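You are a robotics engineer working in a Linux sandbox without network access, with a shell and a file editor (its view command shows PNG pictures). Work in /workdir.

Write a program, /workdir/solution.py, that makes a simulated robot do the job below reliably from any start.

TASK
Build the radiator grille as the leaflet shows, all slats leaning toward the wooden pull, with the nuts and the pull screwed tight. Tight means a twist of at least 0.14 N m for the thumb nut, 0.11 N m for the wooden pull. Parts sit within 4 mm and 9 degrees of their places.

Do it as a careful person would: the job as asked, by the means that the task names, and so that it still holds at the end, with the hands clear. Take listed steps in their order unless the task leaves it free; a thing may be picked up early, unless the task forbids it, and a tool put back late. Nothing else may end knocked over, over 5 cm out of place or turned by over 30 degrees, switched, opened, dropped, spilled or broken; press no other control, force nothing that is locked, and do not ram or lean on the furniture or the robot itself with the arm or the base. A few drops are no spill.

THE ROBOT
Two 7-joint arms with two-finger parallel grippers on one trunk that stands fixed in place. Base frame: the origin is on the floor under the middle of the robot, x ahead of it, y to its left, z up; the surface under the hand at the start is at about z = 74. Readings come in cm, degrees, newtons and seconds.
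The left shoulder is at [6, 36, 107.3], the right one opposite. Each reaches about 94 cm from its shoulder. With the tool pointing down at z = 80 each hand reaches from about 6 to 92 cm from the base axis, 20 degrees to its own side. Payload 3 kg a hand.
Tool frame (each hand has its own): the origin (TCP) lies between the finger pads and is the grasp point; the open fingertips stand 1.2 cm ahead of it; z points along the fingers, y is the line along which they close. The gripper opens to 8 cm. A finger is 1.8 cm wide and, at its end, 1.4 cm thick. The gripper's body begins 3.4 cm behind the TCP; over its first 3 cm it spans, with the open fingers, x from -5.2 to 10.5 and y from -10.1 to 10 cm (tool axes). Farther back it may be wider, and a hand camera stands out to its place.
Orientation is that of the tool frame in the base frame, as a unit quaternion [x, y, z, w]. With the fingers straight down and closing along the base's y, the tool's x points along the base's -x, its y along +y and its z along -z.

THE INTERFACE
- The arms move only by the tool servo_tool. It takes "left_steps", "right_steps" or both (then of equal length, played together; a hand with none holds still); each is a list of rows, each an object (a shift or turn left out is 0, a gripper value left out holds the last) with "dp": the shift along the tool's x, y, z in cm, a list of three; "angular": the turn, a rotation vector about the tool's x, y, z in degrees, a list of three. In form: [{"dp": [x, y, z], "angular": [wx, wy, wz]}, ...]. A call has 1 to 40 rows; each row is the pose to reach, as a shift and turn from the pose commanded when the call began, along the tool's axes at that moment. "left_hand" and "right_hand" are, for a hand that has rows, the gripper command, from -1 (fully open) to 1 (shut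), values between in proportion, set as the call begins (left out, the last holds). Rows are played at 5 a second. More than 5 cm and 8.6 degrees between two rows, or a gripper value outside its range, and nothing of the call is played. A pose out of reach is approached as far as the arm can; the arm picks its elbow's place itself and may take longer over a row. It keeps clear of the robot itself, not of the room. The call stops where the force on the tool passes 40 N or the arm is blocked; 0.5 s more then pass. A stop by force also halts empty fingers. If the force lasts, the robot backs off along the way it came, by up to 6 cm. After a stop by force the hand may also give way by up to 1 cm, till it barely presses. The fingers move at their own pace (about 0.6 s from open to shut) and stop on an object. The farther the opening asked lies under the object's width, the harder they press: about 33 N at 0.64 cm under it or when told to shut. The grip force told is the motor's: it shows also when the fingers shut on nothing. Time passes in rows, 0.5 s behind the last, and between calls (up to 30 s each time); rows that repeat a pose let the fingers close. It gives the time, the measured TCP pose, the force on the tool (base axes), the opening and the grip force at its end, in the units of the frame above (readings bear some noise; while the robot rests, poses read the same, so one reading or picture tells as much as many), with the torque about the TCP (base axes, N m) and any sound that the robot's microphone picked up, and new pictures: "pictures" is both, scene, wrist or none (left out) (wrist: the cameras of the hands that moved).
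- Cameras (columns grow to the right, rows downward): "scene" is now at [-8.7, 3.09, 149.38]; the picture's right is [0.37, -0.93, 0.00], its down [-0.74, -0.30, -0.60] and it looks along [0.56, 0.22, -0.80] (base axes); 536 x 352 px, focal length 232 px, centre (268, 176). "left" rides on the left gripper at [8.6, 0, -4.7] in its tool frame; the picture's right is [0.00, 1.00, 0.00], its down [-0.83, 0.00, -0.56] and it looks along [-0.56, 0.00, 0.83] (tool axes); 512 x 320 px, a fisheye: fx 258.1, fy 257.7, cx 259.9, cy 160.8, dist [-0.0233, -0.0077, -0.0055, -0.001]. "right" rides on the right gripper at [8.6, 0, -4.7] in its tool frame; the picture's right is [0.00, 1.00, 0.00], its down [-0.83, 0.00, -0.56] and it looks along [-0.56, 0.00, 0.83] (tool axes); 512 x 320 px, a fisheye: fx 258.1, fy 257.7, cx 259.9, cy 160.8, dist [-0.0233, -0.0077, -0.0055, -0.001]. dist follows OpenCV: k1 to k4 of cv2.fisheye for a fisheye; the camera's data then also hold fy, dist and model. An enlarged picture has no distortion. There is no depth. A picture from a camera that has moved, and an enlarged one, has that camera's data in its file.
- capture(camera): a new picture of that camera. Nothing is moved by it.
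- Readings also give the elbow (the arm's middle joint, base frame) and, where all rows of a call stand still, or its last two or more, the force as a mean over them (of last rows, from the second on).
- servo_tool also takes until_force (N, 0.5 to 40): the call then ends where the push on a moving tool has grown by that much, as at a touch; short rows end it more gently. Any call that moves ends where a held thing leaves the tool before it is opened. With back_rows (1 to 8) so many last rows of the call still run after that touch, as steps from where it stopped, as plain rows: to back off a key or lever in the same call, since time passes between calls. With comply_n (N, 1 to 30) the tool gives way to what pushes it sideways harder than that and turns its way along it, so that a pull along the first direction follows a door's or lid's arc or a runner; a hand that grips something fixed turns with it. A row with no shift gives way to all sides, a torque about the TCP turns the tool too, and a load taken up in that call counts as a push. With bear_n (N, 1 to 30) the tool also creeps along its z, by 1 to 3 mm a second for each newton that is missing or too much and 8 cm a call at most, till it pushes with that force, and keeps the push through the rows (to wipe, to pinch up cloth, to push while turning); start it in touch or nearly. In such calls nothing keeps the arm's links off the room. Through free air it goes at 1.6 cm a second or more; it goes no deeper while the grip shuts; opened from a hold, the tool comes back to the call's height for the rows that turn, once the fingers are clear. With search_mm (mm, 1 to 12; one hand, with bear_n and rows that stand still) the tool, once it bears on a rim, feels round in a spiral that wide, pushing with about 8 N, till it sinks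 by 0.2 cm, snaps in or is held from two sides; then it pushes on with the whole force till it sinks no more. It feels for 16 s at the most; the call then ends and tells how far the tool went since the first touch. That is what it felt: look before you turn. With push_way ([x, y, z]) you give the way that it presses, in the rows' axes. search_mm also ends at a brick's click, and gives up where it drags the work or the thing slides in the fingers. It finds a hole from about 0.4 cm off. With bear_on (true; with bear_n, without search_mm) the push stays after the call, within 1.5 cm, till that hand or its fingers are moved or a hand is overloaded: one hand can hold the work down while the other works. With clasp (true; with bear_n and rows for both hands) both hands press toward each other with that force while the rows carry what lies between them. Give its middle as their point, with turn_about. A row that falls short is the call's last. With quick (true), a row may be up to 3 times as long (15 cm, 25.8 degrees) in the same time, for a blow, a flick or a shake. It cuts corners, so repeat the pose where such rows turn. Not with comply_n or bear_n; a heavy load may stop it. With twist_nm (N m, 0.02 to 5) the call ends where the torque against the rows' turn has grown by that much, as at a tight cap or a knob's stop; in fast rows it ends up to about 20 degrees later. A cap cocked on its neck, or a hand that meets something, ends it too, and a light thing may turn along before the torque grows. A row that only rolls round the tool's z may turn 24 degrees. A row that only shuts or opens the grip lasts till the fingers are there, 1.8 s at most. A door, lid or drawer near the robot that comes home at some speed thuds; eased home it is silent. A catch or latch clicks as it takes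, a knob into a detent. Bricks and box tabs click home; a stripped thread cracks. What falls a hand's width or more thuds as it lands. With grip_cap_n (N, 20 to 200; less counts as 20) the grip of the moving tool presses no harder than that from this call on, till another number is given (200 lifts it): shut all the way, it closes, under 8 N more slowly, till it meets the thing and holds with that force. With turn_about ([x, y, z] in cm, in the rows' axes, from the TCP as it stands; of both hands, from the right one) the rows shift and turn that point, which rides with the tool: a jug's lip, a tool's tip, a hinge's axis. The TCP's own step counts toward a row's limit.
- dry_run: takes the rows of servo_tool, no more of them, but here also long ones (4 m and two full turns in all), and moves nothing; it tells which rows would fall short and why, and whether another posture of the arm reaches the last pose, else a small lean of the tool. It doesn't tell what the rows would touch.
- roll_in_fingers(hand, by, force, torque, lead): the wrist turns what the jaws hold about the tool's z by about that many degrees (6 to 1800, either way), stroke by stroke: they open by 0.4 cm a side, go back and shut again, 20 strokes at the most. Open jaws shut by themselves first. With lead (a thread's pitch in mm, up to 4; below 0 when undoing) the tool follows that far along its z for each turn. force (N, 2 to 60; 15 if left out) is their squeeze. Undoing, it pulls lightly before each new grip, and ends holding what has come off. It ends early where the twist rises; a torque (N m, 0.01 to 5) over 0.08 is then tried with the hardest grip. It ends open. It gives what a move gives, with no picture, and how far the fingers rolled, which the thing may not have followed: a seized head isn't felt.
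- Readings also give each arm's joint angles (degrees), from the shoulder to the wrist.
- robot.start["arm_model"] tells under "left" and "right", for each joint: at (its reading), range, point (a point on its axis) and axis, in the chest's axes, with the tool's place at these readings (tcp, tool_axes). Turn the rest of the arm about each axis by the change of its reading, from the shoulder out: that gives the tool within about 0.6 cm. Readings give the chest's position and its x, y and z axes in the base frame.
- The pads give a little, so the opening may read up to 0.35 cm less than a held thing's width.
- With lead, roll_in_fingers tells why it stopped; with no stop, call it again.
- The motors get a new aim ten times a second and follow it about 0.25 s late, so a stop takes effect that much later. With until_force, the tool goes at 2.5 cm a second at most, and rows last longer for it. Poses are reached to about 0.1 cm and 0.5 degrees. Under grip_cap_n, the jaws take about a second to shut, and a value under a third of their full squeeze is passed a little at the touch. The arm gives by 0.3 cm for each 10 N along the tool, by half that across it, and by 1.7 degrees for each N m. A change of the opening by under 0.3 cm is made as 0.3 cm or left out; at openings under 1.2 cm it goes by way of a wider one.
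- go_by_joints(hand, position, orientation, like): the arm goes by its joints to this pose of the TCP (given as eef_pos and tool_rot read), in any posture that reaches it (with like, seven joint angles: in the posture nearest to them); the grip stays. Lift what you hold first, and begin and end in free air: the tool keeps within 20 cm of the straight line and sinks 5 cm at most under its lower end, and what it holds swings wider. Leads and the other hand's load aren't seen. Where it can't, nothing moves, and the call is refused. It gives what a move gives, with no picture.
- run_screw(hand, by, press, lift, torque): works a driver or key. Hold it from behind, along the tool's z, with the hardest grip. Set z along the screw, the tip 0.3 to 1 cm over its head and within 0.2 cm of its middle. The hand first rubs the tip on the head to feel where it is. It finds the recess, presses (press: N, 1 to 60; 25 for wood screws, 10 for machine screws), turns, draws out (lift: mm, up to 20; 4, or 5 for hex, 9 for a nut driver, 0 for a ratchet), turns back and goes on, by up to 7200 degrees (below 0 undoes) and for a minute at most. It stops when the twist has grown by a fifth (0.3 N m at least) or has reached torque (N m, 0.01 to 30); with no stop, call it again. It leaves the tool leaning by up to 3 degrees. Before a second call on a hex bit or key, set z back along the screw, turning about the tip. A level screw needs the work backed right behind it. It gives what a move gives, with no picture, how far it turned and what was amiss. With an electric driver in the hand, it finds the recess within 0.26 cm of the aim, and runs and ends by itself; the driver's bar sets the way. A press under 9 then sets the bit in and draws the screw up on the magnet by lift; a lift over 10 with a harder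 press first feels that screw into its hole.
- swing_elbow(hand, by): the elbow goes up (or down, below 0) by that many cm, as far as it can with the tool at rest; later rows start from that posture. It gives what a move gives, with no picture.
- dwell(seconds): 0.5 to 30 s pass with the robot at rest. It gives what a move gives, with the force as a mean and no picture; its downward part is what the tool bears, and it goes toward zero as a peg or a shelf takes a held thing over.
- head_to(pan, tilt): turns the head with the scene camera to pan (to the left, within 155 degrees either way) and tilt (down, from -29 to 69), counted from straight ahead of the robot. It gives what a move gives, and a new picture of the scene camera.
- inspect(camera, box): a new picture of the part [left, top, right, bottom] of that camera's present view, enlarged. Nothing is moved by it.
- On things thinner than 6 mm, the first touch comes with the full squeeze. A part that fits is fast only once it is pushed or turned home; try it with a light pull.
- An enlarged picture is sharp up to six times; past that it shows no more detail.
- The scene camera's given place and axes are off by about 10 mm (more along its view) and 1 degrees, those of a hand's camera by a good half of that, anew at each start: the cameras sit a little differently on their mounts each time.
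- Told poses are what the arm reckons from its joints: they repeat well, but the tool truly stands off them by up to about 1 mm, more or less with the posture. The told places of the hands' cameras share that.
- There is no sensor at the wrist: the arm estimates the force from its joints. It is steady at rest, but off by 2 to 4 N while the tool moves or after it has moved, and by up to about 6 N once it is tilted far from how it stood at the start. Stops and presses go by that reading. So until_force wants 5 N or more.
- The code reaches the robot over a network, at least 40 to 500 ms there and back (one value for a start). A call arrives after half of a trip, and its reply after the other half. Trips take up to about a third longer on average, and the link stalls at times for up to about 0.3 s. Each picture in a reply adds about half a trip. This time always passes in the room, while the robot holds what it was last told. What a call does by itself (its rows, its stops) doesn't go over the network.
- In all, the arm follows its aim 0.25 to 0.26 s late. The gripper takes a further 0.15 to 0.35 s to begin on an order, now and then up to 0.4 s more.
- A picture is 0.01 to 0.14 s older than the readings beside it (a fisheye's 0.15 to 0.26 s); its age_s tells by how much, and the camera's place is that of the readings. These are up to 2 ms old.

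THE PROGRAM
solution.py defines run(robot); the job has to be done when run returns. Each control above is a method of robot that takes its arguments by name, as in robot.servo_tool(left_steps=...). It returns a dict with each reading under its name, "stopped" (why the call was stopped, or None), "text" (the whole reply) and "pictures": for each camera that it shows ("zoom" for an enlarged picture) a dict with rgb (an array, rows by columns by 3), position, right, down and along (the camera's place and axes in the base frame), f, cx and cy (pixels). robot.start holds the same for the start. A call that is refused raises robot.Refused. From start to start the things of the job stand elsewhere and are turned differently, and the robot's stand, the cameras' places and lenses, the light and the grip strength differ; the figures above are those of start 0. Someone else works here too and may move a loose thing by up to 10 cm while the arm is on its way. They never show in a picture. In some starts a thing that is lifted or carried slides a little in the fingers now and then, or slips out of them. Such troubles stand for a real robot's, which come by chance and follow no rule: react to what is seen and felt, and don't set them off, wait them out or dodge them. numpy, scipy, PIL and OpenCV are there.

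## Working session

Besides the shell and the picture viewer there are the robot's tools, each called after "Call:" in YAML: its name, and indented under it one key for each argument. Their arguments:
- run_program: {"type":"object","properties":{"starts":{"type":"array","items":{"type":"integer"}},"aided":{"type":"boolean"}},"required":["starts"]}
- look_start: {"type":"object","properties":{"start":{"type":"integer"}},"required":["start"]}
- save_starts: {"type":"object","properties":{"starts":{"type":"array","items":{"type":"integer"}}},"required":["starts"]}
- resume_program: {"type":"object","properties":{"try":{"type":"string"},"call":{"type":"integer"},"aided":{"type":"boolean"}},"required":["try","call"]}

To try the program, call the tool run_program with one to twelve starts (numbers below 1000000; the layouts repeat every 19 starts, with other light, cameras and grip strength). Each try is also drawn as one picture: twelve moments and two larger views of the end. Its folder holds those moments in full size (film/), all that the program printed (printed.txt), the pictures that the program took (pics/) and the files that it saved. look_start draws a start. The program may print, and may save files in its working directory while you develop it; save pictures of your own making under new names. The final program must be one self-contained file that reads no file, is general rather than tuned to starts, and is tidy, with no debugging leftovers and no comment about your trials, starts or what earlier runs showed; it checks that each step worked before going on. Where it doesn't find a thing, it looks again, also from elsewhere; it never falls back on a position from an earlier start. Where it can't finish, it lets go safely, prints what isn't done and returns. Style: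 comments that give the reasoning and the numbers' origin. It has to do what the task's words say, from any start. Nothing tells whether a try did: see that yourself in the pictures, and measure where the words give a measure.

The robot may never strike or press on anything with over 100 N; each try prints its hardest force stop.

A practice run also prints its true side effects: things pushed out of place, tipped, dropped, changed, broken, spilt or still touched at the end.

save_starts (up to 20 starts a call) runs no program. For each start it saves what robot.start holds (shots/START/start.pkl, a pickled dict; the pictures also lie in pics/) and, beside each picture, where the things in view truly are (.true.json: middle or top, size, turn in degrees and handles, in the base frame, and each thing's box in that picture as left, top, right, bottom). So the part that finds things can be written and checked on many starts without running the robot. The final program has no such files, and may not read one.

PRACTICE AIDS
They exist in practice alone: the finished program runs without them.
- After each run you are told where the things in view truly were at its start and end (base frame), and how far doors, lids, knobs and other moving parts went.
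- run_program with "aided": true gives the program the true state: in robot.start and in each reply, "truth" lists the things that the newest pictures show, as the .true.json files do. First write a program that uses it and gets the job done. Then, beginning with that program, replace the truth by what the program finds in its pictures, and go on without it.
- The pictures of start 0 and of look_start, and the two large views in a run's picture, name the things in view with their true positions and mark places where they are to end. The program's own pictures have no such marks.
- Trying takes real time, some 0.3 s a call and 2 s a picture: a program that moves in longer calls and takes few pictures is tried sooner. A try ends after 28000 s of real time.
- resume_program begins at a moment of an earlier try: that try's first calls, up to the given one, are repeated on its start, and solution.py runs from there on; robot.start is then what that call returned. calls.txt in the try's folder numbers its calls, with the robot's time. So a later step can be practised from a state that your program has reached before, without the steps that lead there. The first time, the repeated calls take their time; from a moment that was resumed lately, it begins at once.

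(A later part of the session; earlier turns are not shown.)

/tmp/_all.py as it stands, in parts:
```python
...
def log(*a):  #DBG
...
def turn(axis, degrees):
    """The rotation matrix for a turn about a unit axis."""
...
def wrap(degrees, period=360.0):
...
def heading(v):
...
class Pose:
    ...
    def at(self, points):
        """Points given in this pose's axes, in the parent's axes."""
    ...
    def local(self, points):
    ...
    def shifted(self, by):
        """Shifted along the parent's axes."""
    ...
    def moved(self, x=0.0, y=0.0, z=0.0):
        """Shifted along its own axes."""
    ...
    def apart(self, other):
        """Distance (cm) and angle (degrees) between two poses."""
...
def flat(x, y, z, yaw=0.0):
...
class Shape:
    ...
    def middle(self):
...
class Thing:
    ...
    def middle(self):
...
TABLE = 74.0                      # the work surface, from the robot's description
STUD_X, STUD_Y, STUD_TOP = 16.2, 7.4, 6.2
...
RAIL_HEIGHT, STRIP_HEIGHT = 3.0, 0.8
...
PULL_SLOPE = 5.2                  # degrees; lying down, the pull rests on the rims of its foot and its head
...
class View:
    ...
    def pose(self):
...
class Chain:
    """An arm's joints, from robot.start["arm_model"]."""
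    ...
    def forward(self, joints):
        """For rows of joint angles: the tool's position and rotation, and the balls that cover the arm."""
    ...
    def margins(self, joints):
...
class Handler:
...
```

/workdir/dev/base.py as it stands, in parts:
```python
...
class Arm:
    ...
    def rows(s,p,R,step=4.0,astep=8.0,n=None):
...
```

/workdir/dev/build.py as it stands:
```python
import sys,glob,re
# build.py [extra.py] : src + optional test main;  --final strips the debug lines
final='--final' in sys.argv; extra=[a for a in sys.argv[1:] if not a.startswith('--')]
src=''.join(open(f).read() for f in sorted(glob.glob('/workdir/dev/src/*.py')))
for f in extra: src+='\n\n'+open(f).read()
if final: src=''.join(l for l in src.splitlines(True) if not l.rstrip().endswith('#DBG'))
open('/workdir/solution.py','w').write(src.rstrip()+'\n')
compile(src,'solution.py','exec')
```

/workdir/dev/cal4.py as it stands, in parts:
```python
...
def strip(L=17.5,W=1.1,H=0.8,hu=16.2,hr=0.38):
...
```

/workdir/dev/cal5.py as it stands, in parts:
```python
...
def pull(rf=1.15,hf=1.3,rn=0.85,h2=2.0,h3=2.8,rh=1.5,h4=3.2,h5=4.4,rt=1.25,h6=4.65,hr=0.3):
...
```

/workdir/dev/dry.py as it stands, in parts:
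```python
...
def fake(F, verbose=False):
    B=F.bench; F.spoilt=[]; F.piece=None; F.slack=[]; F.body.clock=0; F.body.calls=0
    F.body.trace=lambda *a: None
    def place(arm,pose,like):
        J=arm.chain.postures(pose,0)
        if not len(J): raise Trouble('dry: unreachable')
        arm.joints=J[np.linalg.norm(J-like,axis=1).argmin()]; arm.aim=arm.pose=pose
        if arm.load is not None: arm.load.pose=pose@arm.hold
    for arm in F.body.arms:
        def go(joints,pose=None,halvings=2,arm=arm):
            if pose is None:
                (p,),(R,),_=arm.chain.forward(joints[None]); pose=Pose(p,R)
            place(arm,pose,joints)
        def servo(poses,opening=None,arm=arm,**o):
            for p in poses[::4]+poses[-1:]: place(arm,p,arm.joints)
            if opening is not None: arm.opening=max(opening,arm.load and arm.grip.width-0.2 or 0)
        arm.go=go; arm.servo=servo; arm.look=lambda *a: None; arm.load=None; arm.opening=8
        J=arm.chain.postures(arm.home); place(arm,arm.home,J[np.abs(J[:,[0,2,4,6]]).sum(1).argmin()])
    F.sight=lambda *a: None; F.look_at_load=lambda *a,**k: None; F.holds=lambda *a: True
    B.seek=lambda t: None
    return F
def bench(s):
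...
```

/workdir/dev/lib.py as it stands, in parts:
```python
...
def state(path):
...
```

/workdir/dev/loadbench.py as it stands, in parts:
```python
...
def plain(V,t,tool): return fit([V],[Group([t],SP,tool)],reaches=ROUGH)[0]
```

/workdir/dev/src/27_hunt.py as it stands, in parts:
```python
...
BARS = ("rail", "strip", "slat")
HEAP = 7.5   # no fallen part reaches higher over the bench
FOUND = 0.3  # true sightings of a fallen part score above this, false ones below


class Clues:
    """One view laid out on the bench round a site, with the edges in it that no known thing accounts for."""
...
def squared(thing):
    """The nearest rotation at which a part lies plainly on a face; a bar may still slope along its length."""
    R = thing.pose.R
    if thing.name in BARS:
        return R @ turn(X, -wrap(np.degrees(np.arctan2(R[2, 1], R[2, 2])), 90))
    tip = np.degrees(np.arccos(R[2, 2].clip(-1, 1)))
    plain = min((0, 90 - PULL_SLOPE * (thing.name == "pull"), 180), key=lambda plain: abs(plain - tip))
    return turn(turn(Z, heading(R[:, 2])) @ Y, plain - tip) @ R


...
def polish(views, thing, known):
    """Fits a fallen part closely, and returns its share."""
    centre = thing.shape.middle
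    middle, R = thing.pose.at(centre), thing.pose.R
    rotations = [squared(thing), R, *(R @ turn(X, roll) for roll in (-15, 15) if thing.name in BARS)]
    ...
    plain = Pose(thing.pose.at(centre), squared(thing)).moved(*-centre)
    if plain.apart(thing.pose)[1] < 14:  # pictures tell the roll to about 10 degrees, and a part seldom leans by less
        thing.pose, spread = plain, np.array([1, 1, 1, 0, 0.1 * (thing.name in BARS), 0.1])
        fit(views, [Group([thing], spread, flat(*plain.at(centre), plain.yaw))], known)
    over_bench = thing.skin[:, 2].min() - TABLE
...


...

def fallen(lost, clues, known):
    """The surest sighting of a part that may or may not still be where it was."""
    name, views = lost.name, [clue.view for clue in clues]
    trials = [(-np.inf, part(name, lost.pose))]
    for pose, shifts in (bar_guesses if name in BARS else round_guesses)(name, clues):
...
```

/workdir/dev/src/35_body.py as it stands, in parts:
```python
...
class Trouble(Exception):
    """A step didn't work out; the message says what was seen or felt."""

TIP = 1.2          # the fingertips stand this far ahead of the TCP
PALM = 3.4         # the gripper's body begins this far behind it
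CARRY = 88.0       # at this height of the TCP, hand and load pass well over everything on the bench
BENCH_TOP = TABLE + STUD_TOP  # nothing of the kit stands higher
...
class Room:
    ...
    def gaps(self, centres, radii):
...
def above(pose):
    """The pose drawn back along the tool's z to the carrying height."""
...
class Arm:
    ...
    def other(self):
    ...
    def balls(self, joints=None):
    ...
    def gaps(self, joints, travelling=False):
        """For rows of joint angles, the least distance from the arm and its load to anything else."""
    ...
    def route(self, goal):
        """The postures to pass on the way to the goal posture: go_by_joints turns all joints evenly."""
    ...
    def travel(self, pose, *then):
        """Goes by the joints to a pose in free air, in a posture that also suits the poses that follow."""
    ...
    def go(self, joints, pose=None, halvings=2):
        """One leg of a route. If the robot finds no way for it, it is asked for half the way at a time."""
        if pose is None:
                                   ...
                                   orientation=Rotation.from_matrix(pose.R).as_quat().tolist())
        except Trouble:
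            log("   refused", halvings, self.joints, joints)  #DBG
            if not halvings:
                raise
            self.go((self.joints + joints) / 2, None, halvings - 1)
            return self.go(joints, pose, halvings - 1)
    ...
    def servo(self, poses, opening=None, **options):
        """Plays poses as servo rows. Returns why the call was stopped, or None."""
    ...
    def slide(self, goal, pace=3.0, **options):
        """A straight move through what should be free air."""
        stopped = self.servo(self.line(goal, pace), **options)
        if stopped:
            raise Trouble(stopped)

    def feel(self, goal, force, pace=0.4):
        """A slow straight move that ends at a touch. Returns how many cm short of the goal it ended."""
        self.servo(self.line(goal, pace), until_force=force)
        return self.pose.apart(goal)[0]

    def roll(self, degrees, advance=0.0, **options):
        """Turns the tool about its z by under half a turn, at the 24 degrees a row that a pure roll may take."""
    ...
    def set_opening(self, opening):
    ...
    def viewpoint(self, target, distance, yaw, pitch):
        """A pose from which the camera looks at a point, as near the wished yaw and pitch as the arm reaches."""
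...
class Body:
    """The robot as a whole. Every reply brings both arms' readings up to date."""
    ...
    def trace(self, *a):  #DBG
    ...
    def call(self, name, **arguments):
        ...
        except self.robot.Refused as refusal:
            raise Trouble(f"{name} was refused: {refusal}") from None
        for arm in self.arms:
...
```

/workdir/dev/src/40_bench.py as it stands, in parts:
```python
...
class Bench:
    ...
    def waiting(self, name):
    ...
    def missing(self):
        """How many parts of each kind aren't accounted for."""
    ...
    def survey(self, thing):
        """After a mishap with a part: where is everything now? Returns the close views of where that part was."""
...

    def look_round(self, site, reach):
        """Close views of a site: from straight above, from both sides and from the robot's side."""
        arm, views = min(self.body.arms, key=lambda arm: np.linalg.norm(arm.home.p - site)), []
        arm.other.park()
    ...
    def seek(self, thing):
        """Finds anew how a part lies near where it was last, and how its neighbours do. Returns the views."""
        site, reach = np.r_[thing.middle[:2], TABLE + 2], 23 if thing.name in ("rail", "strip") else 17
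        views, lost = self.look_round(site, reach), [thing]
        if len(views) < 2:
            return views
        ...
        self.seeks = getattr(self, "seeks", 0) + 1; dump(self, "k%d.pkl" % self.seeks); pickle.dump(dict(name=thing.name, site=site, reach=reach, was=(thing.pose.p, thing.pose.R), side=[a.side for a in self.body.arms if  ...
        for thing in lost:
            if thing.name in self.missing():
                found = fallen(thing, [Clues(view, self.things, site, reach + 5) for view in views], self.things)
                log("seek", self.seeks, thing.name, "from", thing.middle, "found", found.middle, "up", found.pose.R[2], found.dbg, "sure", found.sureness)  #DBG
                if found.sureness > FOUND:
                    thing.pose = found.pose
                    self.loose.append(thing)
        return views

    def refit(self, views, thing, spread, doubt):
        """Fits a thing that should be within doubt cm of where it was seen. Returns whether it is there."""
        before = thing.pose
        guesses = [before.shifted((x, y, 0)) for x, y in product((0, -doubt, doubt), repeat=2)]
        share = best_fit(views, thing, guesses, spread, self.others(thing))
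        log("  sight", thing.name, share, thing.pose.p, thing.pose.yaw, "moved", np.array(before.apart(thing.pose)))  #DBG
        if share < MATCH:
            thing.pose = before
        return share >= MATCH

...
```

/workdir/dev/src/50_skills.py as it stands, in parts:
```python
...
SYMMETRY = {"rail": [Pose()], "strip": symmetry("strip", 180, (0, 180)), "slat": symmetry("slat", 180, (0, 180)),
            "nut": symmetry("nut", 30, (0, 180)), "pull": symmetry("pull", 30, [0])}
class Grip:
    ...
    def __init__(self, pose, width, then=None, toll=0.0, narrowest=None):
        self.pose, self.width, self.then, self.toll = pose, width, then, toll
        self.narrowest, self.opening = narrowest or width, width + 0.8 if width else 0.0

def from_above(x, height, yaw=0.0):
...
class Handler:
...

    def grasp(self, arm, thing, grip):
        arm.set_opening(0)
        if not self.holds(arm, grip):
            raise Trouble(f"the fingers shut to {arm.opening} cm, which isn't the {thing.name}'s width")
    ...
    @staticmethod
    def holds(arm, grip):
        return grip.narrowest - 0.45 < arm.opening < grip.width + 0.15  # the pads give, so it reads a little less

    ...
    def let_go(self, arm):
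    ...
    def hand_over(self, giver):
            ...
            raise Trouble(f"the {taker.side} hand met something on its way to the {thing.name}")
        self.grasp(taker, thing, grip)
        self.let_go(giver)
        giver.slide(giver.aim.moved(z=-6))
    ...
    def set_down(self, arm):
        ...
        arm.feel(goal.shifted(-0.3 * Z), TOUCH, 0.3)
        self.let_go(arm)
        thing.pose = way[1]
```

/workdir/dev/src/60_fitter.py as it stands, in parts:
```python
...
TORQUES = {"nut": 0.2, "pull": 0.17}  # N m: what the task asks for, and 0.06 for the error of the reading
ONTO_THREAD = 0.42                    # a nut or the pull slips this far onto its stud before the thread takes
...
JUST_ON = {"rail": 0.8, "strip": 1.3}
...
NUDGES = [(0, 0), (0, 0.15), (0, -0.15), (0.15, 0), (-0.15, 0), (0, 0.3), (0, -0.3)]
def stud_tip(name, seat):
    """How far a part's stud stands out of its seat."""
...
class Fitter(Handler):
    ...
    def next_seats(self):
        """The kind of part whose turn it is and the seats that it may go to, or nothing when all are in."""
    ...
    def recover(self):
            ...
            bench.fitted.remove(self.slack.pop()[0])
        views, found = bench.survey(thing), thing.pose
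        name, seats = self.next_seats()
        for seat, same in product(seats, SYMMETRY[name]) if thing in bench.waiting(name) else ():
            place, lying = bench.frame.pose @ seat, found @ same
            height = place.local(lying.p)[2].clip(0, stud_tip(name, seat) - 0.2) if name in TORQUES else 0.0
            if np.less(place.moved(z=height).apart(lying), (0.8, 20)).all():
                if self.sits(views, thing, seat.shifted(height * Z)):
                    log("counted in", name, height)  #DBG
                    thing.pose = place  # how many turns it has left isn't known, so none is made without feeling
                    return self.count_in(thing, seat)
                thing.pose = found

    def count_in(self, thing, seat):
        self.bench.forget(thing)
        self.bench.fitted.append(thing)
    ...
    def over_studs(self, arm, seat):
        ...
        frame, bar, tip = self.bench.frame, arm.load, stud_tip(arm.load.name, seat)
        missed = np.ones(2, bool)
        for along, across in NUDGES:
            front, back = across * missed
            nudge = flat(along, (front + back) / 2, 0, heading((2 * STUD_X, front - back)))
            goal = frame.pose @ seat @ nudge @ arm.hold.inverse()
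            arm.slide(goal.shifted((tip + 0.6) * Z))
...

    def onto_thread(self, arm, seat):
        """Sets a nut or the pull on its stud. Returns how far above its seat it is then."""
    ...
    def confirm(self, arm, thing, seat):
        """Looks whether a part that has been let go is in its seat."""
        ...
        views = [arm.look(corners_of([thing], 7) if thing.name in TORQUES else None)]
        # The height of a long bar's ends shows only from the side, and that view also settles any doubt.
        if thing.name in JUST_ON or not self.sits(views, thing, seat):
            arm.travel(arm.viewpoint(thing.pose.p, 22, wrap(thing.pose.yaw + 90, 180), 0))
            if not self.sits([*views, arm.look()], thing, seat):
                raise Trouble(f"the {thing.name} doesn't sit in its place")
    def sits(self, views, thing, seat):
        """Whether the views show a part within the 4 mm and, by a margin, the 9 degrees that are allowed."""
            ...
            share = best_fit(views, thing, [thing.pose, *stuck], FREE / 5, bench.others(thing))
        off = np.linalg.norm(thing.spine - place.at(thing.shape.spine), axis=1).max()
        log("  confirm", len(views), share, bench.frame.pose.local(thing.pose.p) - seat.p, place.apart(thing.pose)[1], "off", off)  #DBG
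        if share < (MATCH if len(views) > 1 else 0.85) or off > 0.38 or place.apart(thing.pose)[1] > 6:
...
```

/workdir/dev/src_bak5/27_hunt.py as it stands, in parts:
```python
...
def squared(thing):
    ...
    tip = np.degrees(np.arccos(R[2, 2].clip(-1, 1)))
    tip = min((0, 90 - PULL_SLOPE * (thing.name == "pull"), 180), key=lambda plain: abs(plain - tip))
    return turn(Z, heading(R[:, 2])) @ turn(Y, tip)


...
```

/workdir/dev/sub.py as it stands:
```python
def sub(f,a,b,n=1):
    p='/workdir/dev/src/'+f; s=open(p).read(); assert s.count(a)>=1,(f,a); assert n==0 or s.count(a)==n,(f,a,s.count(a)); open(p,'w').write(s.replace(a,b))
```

```bash
cd /workdir/dev; python3 - <<'E'
from sub import sub
# canonical spin for round parts; compare by the axis only
sub('27_hunt.py', '''    plain = min((0, 90 - PULL_SLOPE * (thing.name == "pull"), 180), key=lambda plain: abs(plain - tip))
    return turn(turn(Z, heading(R[:, 2])) @ Y, plain - tip) @ R
''', '''    tip = min((0, 90 - PULL_SLOPE * (thing.name == "pull"), 180), key=lambda plain: abs(plain - tip))
    return turn(Z, heading(R[:, 2])) @ turn(Y, tip)
''')
sub('27_hunt.py', '''    if plain.apart(thing.pose)[1] < 14:  # pictures tell the roll to about 10 degrees, and a part seldom leans by less
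''', '''    # Pictures tell the roll to about 10 degrees, and a part seldom leans by less.
    if plain.R[:, 2] @ thing.pose.R[:, 2] > np.cos(np.radians(14)):
''')
sub('27_hunt.py', '''HEAP = 7.5   # no fallen part reaches higher over the bench
FOUND = 0.3  # true sightings of a fallen part score above this, false ones below
''', '''HEAP = 7.5  # no fallen part reaches higher over the bench
# True sightings of a fallen part score above this, false ones below. Straight edges are everywhere.
FOUND = {"rail": 0.42, "strip": 0.42, "slat": 0.42, "nut": 0.3, "pull": 0.26}
''')
sub('27_hunt.py', '''def fallen(lost, clues, known):
    """The surest sighting of a part that may or may not still be where it was."""
    name, views = lost.name, [clue.view for clue in clues]
''', '''def patch_round(thing):
    """The middle and the reach of the patch of bench on which a part is sought."""
    return np.r_[thing.middle[:2], TABLE + 2], 23 if thing.name in ("rail", "strip") else 17


def fallen(lost, views, known):
    """The surest sighting of a part that may or may not still be where it was."""
    name, (site, reach) = lost.name, patch_round(lost)
    clues = [Clues(view, known, site, reach + 5) for view in views]
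''')
sub('35_body.py', '''

TIP = 1.2 ''', '''

class Refusal(Trouble):
    """The robot wouldn't carry out a call, and nothing has moved."""


TIP = 1.2 ''')
sub('35_body.py', '''            raise Trouble(f"{name} was refused: {refusal}") from None''', '''            raise Refusal(f"{name} was refused: {refusal}") from None''')
sub('35_body.py', '''        """One leg of a route. If the robot finds no way for it, it is asked for half the way at a time."""''',
 '''        """One leg of a route. If the robot finds no way, the leg is halved; a short piece can go by the servo."""''')
sub('35_body.py', '''        except Trouble:
            log("   refused", halvings, self.joints, joints)  #DBG
            if not halvings:
                raise
''', '''        except Refusal:
            log("   refused", halvings, self.joints, joints)  #DBG
            if not halvings:
                return self.slide(pose)
''')
sub('40_bench.py', '''    def look_round(self, site, reach):
        """Close views of a site: from straight above, from both sides and from the robot's side."""
        arm, views''', '''    def look_round(self, thing):
        """Close views of the patch round a part: from straight above, from both sides and from the robot's side."""
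        site, reach = patch_round(thing)
        arm, views''')
sub('40_bench.py', '''        site, reach = np.r_[thing.middle[:2], TABLE + 2], 23 if thing.name in ("rail", "strip") else 17
        views, lost = self.look_round(site, reach), [thing]
''', '''        (site, reach), views, lost = patch_round(thing), self.look_round(thing), [thing]
''')
sub('40_bench.py', '''        for thing in lost:
            if thing.name in self.missing():
                found = fallen(thing, [Clues(view, self.things, site, reach + 5) for view in views], self.things)
                log("seek", self.seeks, thing.name, "from", thing.middle, "found", found.middle, "up", found.pose.R[2], found.dbg, "sure", found.sureness)  #DBG
                if found.sureness > FOUND:
                    thing.pose = found.pose
                    self.loose.append(thing)
        return views
''', '''        for thing in lost:
            if thing.name in self.missing():
                self.hunt(thing, views, site)
        return views

    def hunt(self, thing, views, site):
        """Counts a lost part among the loose ones again, if the views of a site show it."""
        found, enough = fallen(thing, views, self.things), FOUND[thing.name]
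        log("seek", self.seeks, thing.name, "from", thing.middle, "found", found.middle, "up", found.pose.R[2], found.dbg, "sure", found.sureness)  #DBG
        # A part at the pictures' rim, or one that was still rolling, is worth a look of its own.
        if found.sureness > 0.6 * enough and (found.sureness < enough or np.linalg.norm(found.middle - site) > 8):
            views = self.look_round(found)
            found = fallen(found, views, self.things) if len(views) > 1 else found
            log("  again", found.middle, "up", found.pose.R[2], found.dbg, "sure", found.sureness)  #DBG
        if found.sureness > enough:
            thing.pose = found.pose
            self.loose.append(thing)
''')
sub('50_skills.py', '''        self.narrowest, self.opening = narrowest or width, width + 0.8 if width else 0.0''',
 '''        self.narrowest, self.opening = min(narrowest or width, width), width + 0.8 if width else 0.0''')
sub('50_skills.py', '''    def grasp(self, arm, thing, grip):
        arm.set_opening(0)
        if not self.holds(arm, grip):''', '''    def grasp(self, arm, thing, grip, leeway=0.15):
        arm.set_opening(0)
        if not self.holds(arm, grip, leeway):''')
sub('50_skills.py', '''    def holds(arm, grip):
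        return grip.narrowest - 0.45 < arm.opening < grip.width + 0.15  # the pads give, so it reads a little less''',
'''    def holds(arm, grip, leeway=0.15):
        return grip.narrowest - 0.45 < arm.opening < grip.width + leeway  # the pads give, so it reads a little less''')
sub('50_skills.py', '''        self.grasp(taker, thing, grip)
''', '''        self.grasp(taker, thing, grip, leeway=0.8)  # the part can't turn flat to the pads till the giver lets go
''')
sub('60_fitter.py', '''        views, found = bench.survey(thing), thing.pose
        name, seats = self.next_seats()
        for seat, same in product(seats, SYMMETRY[name]) if thing in bench.waiting(name) else ():
            place, lying = bench.frame.pose @ seat, found @ same
            height = place.local(lying.p)[2].clip(0, stud_tip(name, seat) - 0.2) if name in TORQUES else 0.0
            if np.less(place.moved(z=height).apart(lying), (0.8, 20)).all():
                if self.sits(views, thing, seat.shifted(height * Z)):
                    log("counted in", name, height)  #DBG
                    thing.pose = place  # how many turns it has left isn't known, so none is made without feeling
                    return self.count_in(thing, seat)
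                thing.pose = found
''', '''        views, found = bench.survey(thing), thing.pose
        name, seats = self.next_seats()
        for seat, same in product(seats, SYMMETRY[name]) if thing.name == name and views else ():
            place, lying = bench.frame.pose @ seat, found @ same
            thread = stud_tip(name, seat) - ONTO_THREAD if name in TORQUES else 0.0
            height = place.local(lying.p)[2].clip(0, thread)
            if np.less(place.moved(z=height).apart(lying), (0.8, 20)).all():
                # What is well down on its thread mustn't be lifted, whatever the closer check makes of it.
                if self.sits(views, thing, seat.shifted(height * Z)) or height < thread / 2 and thing in bench.loose:
                    log("counted in", name, height)  #DBG
                    thing.pose = place  # how many turns it has left isn't known, so none is made without feeling
                    return self.count_in(thing, seat)
                thing.pose = found
''')
sub('60_fitter.py', '''        self.let_go(arm)
        self.confirm(arm, thing, seat.shifted(height * Z))
        self.count_in(thing, seat)
''', '''        self.let_go(arm)
        if name == "strip":
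            self.press_far_end(arm, seat)
        self.confirm(arm, thing, seat.shifted(height * Z))
        self.count_in(thing, seat)
''')
sub('60_fitter.py', '''        missed = np.ones(2, bool)
        for along, across in NUDGES:
            front, back = across * missed
            nudge = flat(along, (front + back) / 2, 0, heading((2 * STUD_X, front - back)))
''', '''        missed, aside, ahead = np.ones(2, bool), np.zeros(2), 0.0
        for along, across in NUDGES:
            if missed.all():
                ahead = along
            elif along:  # with one end on, the other can be off only across
                continue
            aside[missed] = across
            nudge = flat(ahead, aside.mean(), 0, heading((2 * STUD_X, aside[0] - aside[1])))
''')
sub('60_fitter.py', '''    def onto_thread(self, arm, seat):''', '''    def press_far_end(self, arm, seat):
        """A strip is held near one end, and is light enough for the other to stay hanging on its stud."""
        goal = self.bench.frame.pose @ seat @ from_above(12, STRIP_HEIGHT + TIP)
        arm.travel(above(goal), goal)
        arm.slide(goal.moved(z=-1.5), opening=0)
        arm.feel(goal.moved(z=0.3), 10, 0.3)
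        log("  pressed", arm.pose.p[2] - goal.p[2], arm.force)  #DBG

    def onto_thread(self, arm, seat):''')
sub('60_fitter.py', '''        # The height of a long bar's ends shows only from the side, and that view also settles any doubt.
        if thing.name in JUST_ON or not self.sits(views, thing, seat):
            arm.travel(arm.viewpoint(thing.pose.p, 22, wrap(thing.pose.yaw + 90, 180), 0))
''', '''        # The height of a bar's ends shows only from the side, a slat's from the side that it leans away from.
        # A second view also settles any doubt about a nut or the pull.
        if thing.name in BARS or not self.sits(views, thing, seat):
            yaw = self.bench.frame.pose.yaw if thing.name == "slat" else wrap(self.bench.frame.pose.yaw + 90, 180)
            arm.travel(arm.viewpoint(thing.pose.p, 22, yaw, 0))
''')
sub('60_fitter.py', '''        off = np.linalg.norm(thing.spine - place.at(thing.shape.spine), axis=1).max()
''', '''        offsets = place.local(thing.spine) - thing.shape.spine
        if thing.name in TORQUES:  # a stud keeps it more nearly centred than the pictures tell, and it can't be too low
            offsets = np.c_[offsets[:, :2] / 2, offsets[:, 2].clip(0)]
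        off = np.linalg.norm(offsets, axis=1).max()
''')
E
./r <<'E'
import re
for run in sorted(glob.glob('/workdir/runs/028*')):
    F=state(pk(os.path.basename(run),'s')[0]); side=None; rows=[]
    for l in open(run+'/trace.txt'):
        m=re.match(r'\d+ (left|right) travel',l)
        if m and '124.]' not in l: side=m.group(1)
        m=re.match(r'(\d+)\s+roll(ed)? .*\[([^\[\]]*)\]( None| the.*)?$',l.strip())
        if m:
            q=np.array(m.group(3).split(),float); arm=getattr(F.body,side)
            c,r=arm.chain.forward(q[None])[2][0],Chain.RADII
            rows.append((round(F.body.room.gaps(c[2:11],r[2:11]).min(),1),int(m.group(1)),side,arm.chain.margins(q).min().round()))
    print(run[-7:],len(rows),min(rows),min(r[3] for r in rows))
E
```

```text
start38 141 (np.float64(14.7), 1121, 'left', np.float64(53.0)) 23.0
start40 132 (np.float64(11.8), 1400, 'left', np.float64(19.0)) 18.0
start46 130 (np.float64(6.6), 1771, 'left', np.float64(49.0)) 41.0
start47 134 (np.float64(12.5), 954, 'left', np.float64(47.0)) 18.0
start48 142 (np.float64(6.0), 976, 'left', np.float64(50.0)) 40.0
start51 168 (np.float64(6.3), 1123, 'left', np.float64(35.0)) 25.0
start57 134 (np.float64(17.0), 1056, 'left', np.float64(52.0)) 23.0
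start65 164 (np.float64(6.2), 1611, 'left', np.float64(49.0)) 40.0
```

```bash
cd /workdir/dev; python3 - <<'E'
from sub import sub
sub('35_body.py', '''        if stopped:
            raise Trouble(stopped)

    def roll_to(self, goal):''', '''        if stopped:
            raise Trouble(stopped)
        # Stroke by stroke, the servo may work the elbow sideways.
        if self.body.room.gaps(self.balls().centres[Chain.ELBOW], Chain.RADII[Chain.ELBOW]).min() < 1:
            raise Trouble(f"the {self.side} elbow has come close to the wall")

    def roll_to(self, goal):''')
E
cat > dropper.py <<'E'
# practice only: lets go of a carried part now and then, to exercise the recovery
import zlib
_call, _grasp = Body.call, Handler.grasp
DROP = dict(rng=None, countdown=None, arm=None, n=0)
ODDS = dict(slat=0.12, rail=0.35, strip=0.4, nut=0.35, pull=0.3)
def grasp(self, arm, thing, grip, *a, **k):
    _grasp(self, arm, thing, grip, *a, **k)
    if DROP["rng"] is None:
        DROP["rng"] = np.random.default_rng(zlib.crc32(self.body.robot.start["pictures"]["scene"]["rgb"].tobytes()))
    rng = DROP["rng"]
    DROP.update(arm=arm, countdown=rng.choice([1, 1, 1, 2]) if DROP["n"] < 6 and rng.random() < ODDS[thing.name] else None)
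def call(self, name, **k):
    arm = DROP["arm"]
    if DROP["countdown"] is not None and arm.load is not None and arm.other.load is None and (k.get("hand") == arm.side or arm.side + "_steps" in k):
        DROP["countdown"] -= 1
        if DROP["countdown"] < 0:
            DROP["countdown"] = None; DROP["n"] += 1
            if name == "go_by_joints":
                u = DROP["rng"].uniform(0, 1)
                if u > 0.1:
                    with suppress(Trouble): arm.go(arm.joints + u * (np.array(k["like"]) - arm.joints))
            thing, hold = arm.load, arm.hold
            arm.load = None; arm.set_opening(min(8, arm.opening + 1.2)); arm.set_opening(0); arm.load = thing
            log("DROPPED", thing.name, thing.middle, self.clock); print("dropped", thing.name, thing.middle.round())
            raise Trouble("a part has slipped out of the fingers")
    return _call(self, name, **k)
Body.call, Handler.grasp = call, grasp
E
sed -i 's/F.holds=lambda \*a: True/F.holds=lambda *a: True; F.press_far_end=lambda *a: None/' dry.py; timeout 500 python3 dry.py 19 | cut -c1-170; cat /workdir/out/h1_1.txt | wc -l
```

```text
19
   somehow right nut [85.3  3.2 74.6] up [-0. -0.  1.] tool z [ 0.5  0.7 -0.6] width 2.2 then False toll 18.7 cost 26.3
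   set down nut [46.1 -6.  74. ] -135.2 tool z [ 0.2 -0.8 -0.6] cost 8.9 4
   choose left nut [46.  -6.  73.9] -131 place [48.3 42.5 79.2] -97 cost 4.7
19
   somehow left pull [69.5 11.2 75.3] up [-1.  -0.   0.1] tool z [ 0. -0. -1.] width 4.7 then False toll 10.7 cost 10.9
   set down pull [50.  -7.2 75.1] 150.0 tool z [ 0. -0. -1.] cost 0.5 3
   somehow left pull [48.  -6.  75.3] up [-1.   0.   0.1] tool z [ 0. -0. -1.] width 2.2 then True toll 0.0 cost 0.1
   hand over [54.  0. 90.] cost 0.9
19 miss {}: raR3.2 raL6.3 slL2.6 slL5.0 slL5.0 slL4.9 slL4.9 slL4.4 slL4.9 slL6.8 slL4.9 slL5.0 slL4.9 stL5.2 stL5.8 nuL1.3 nuL1.4 nuL1.4 nuL4.7 puR0.9 36s
8
```

```bash
cd /workdir/dev; pkill -f "h1.py 1"; cp /workdir/solution.py /workdir/dev/good_028.py; python3 build.py dropper.py
```

```text
(no output)
```

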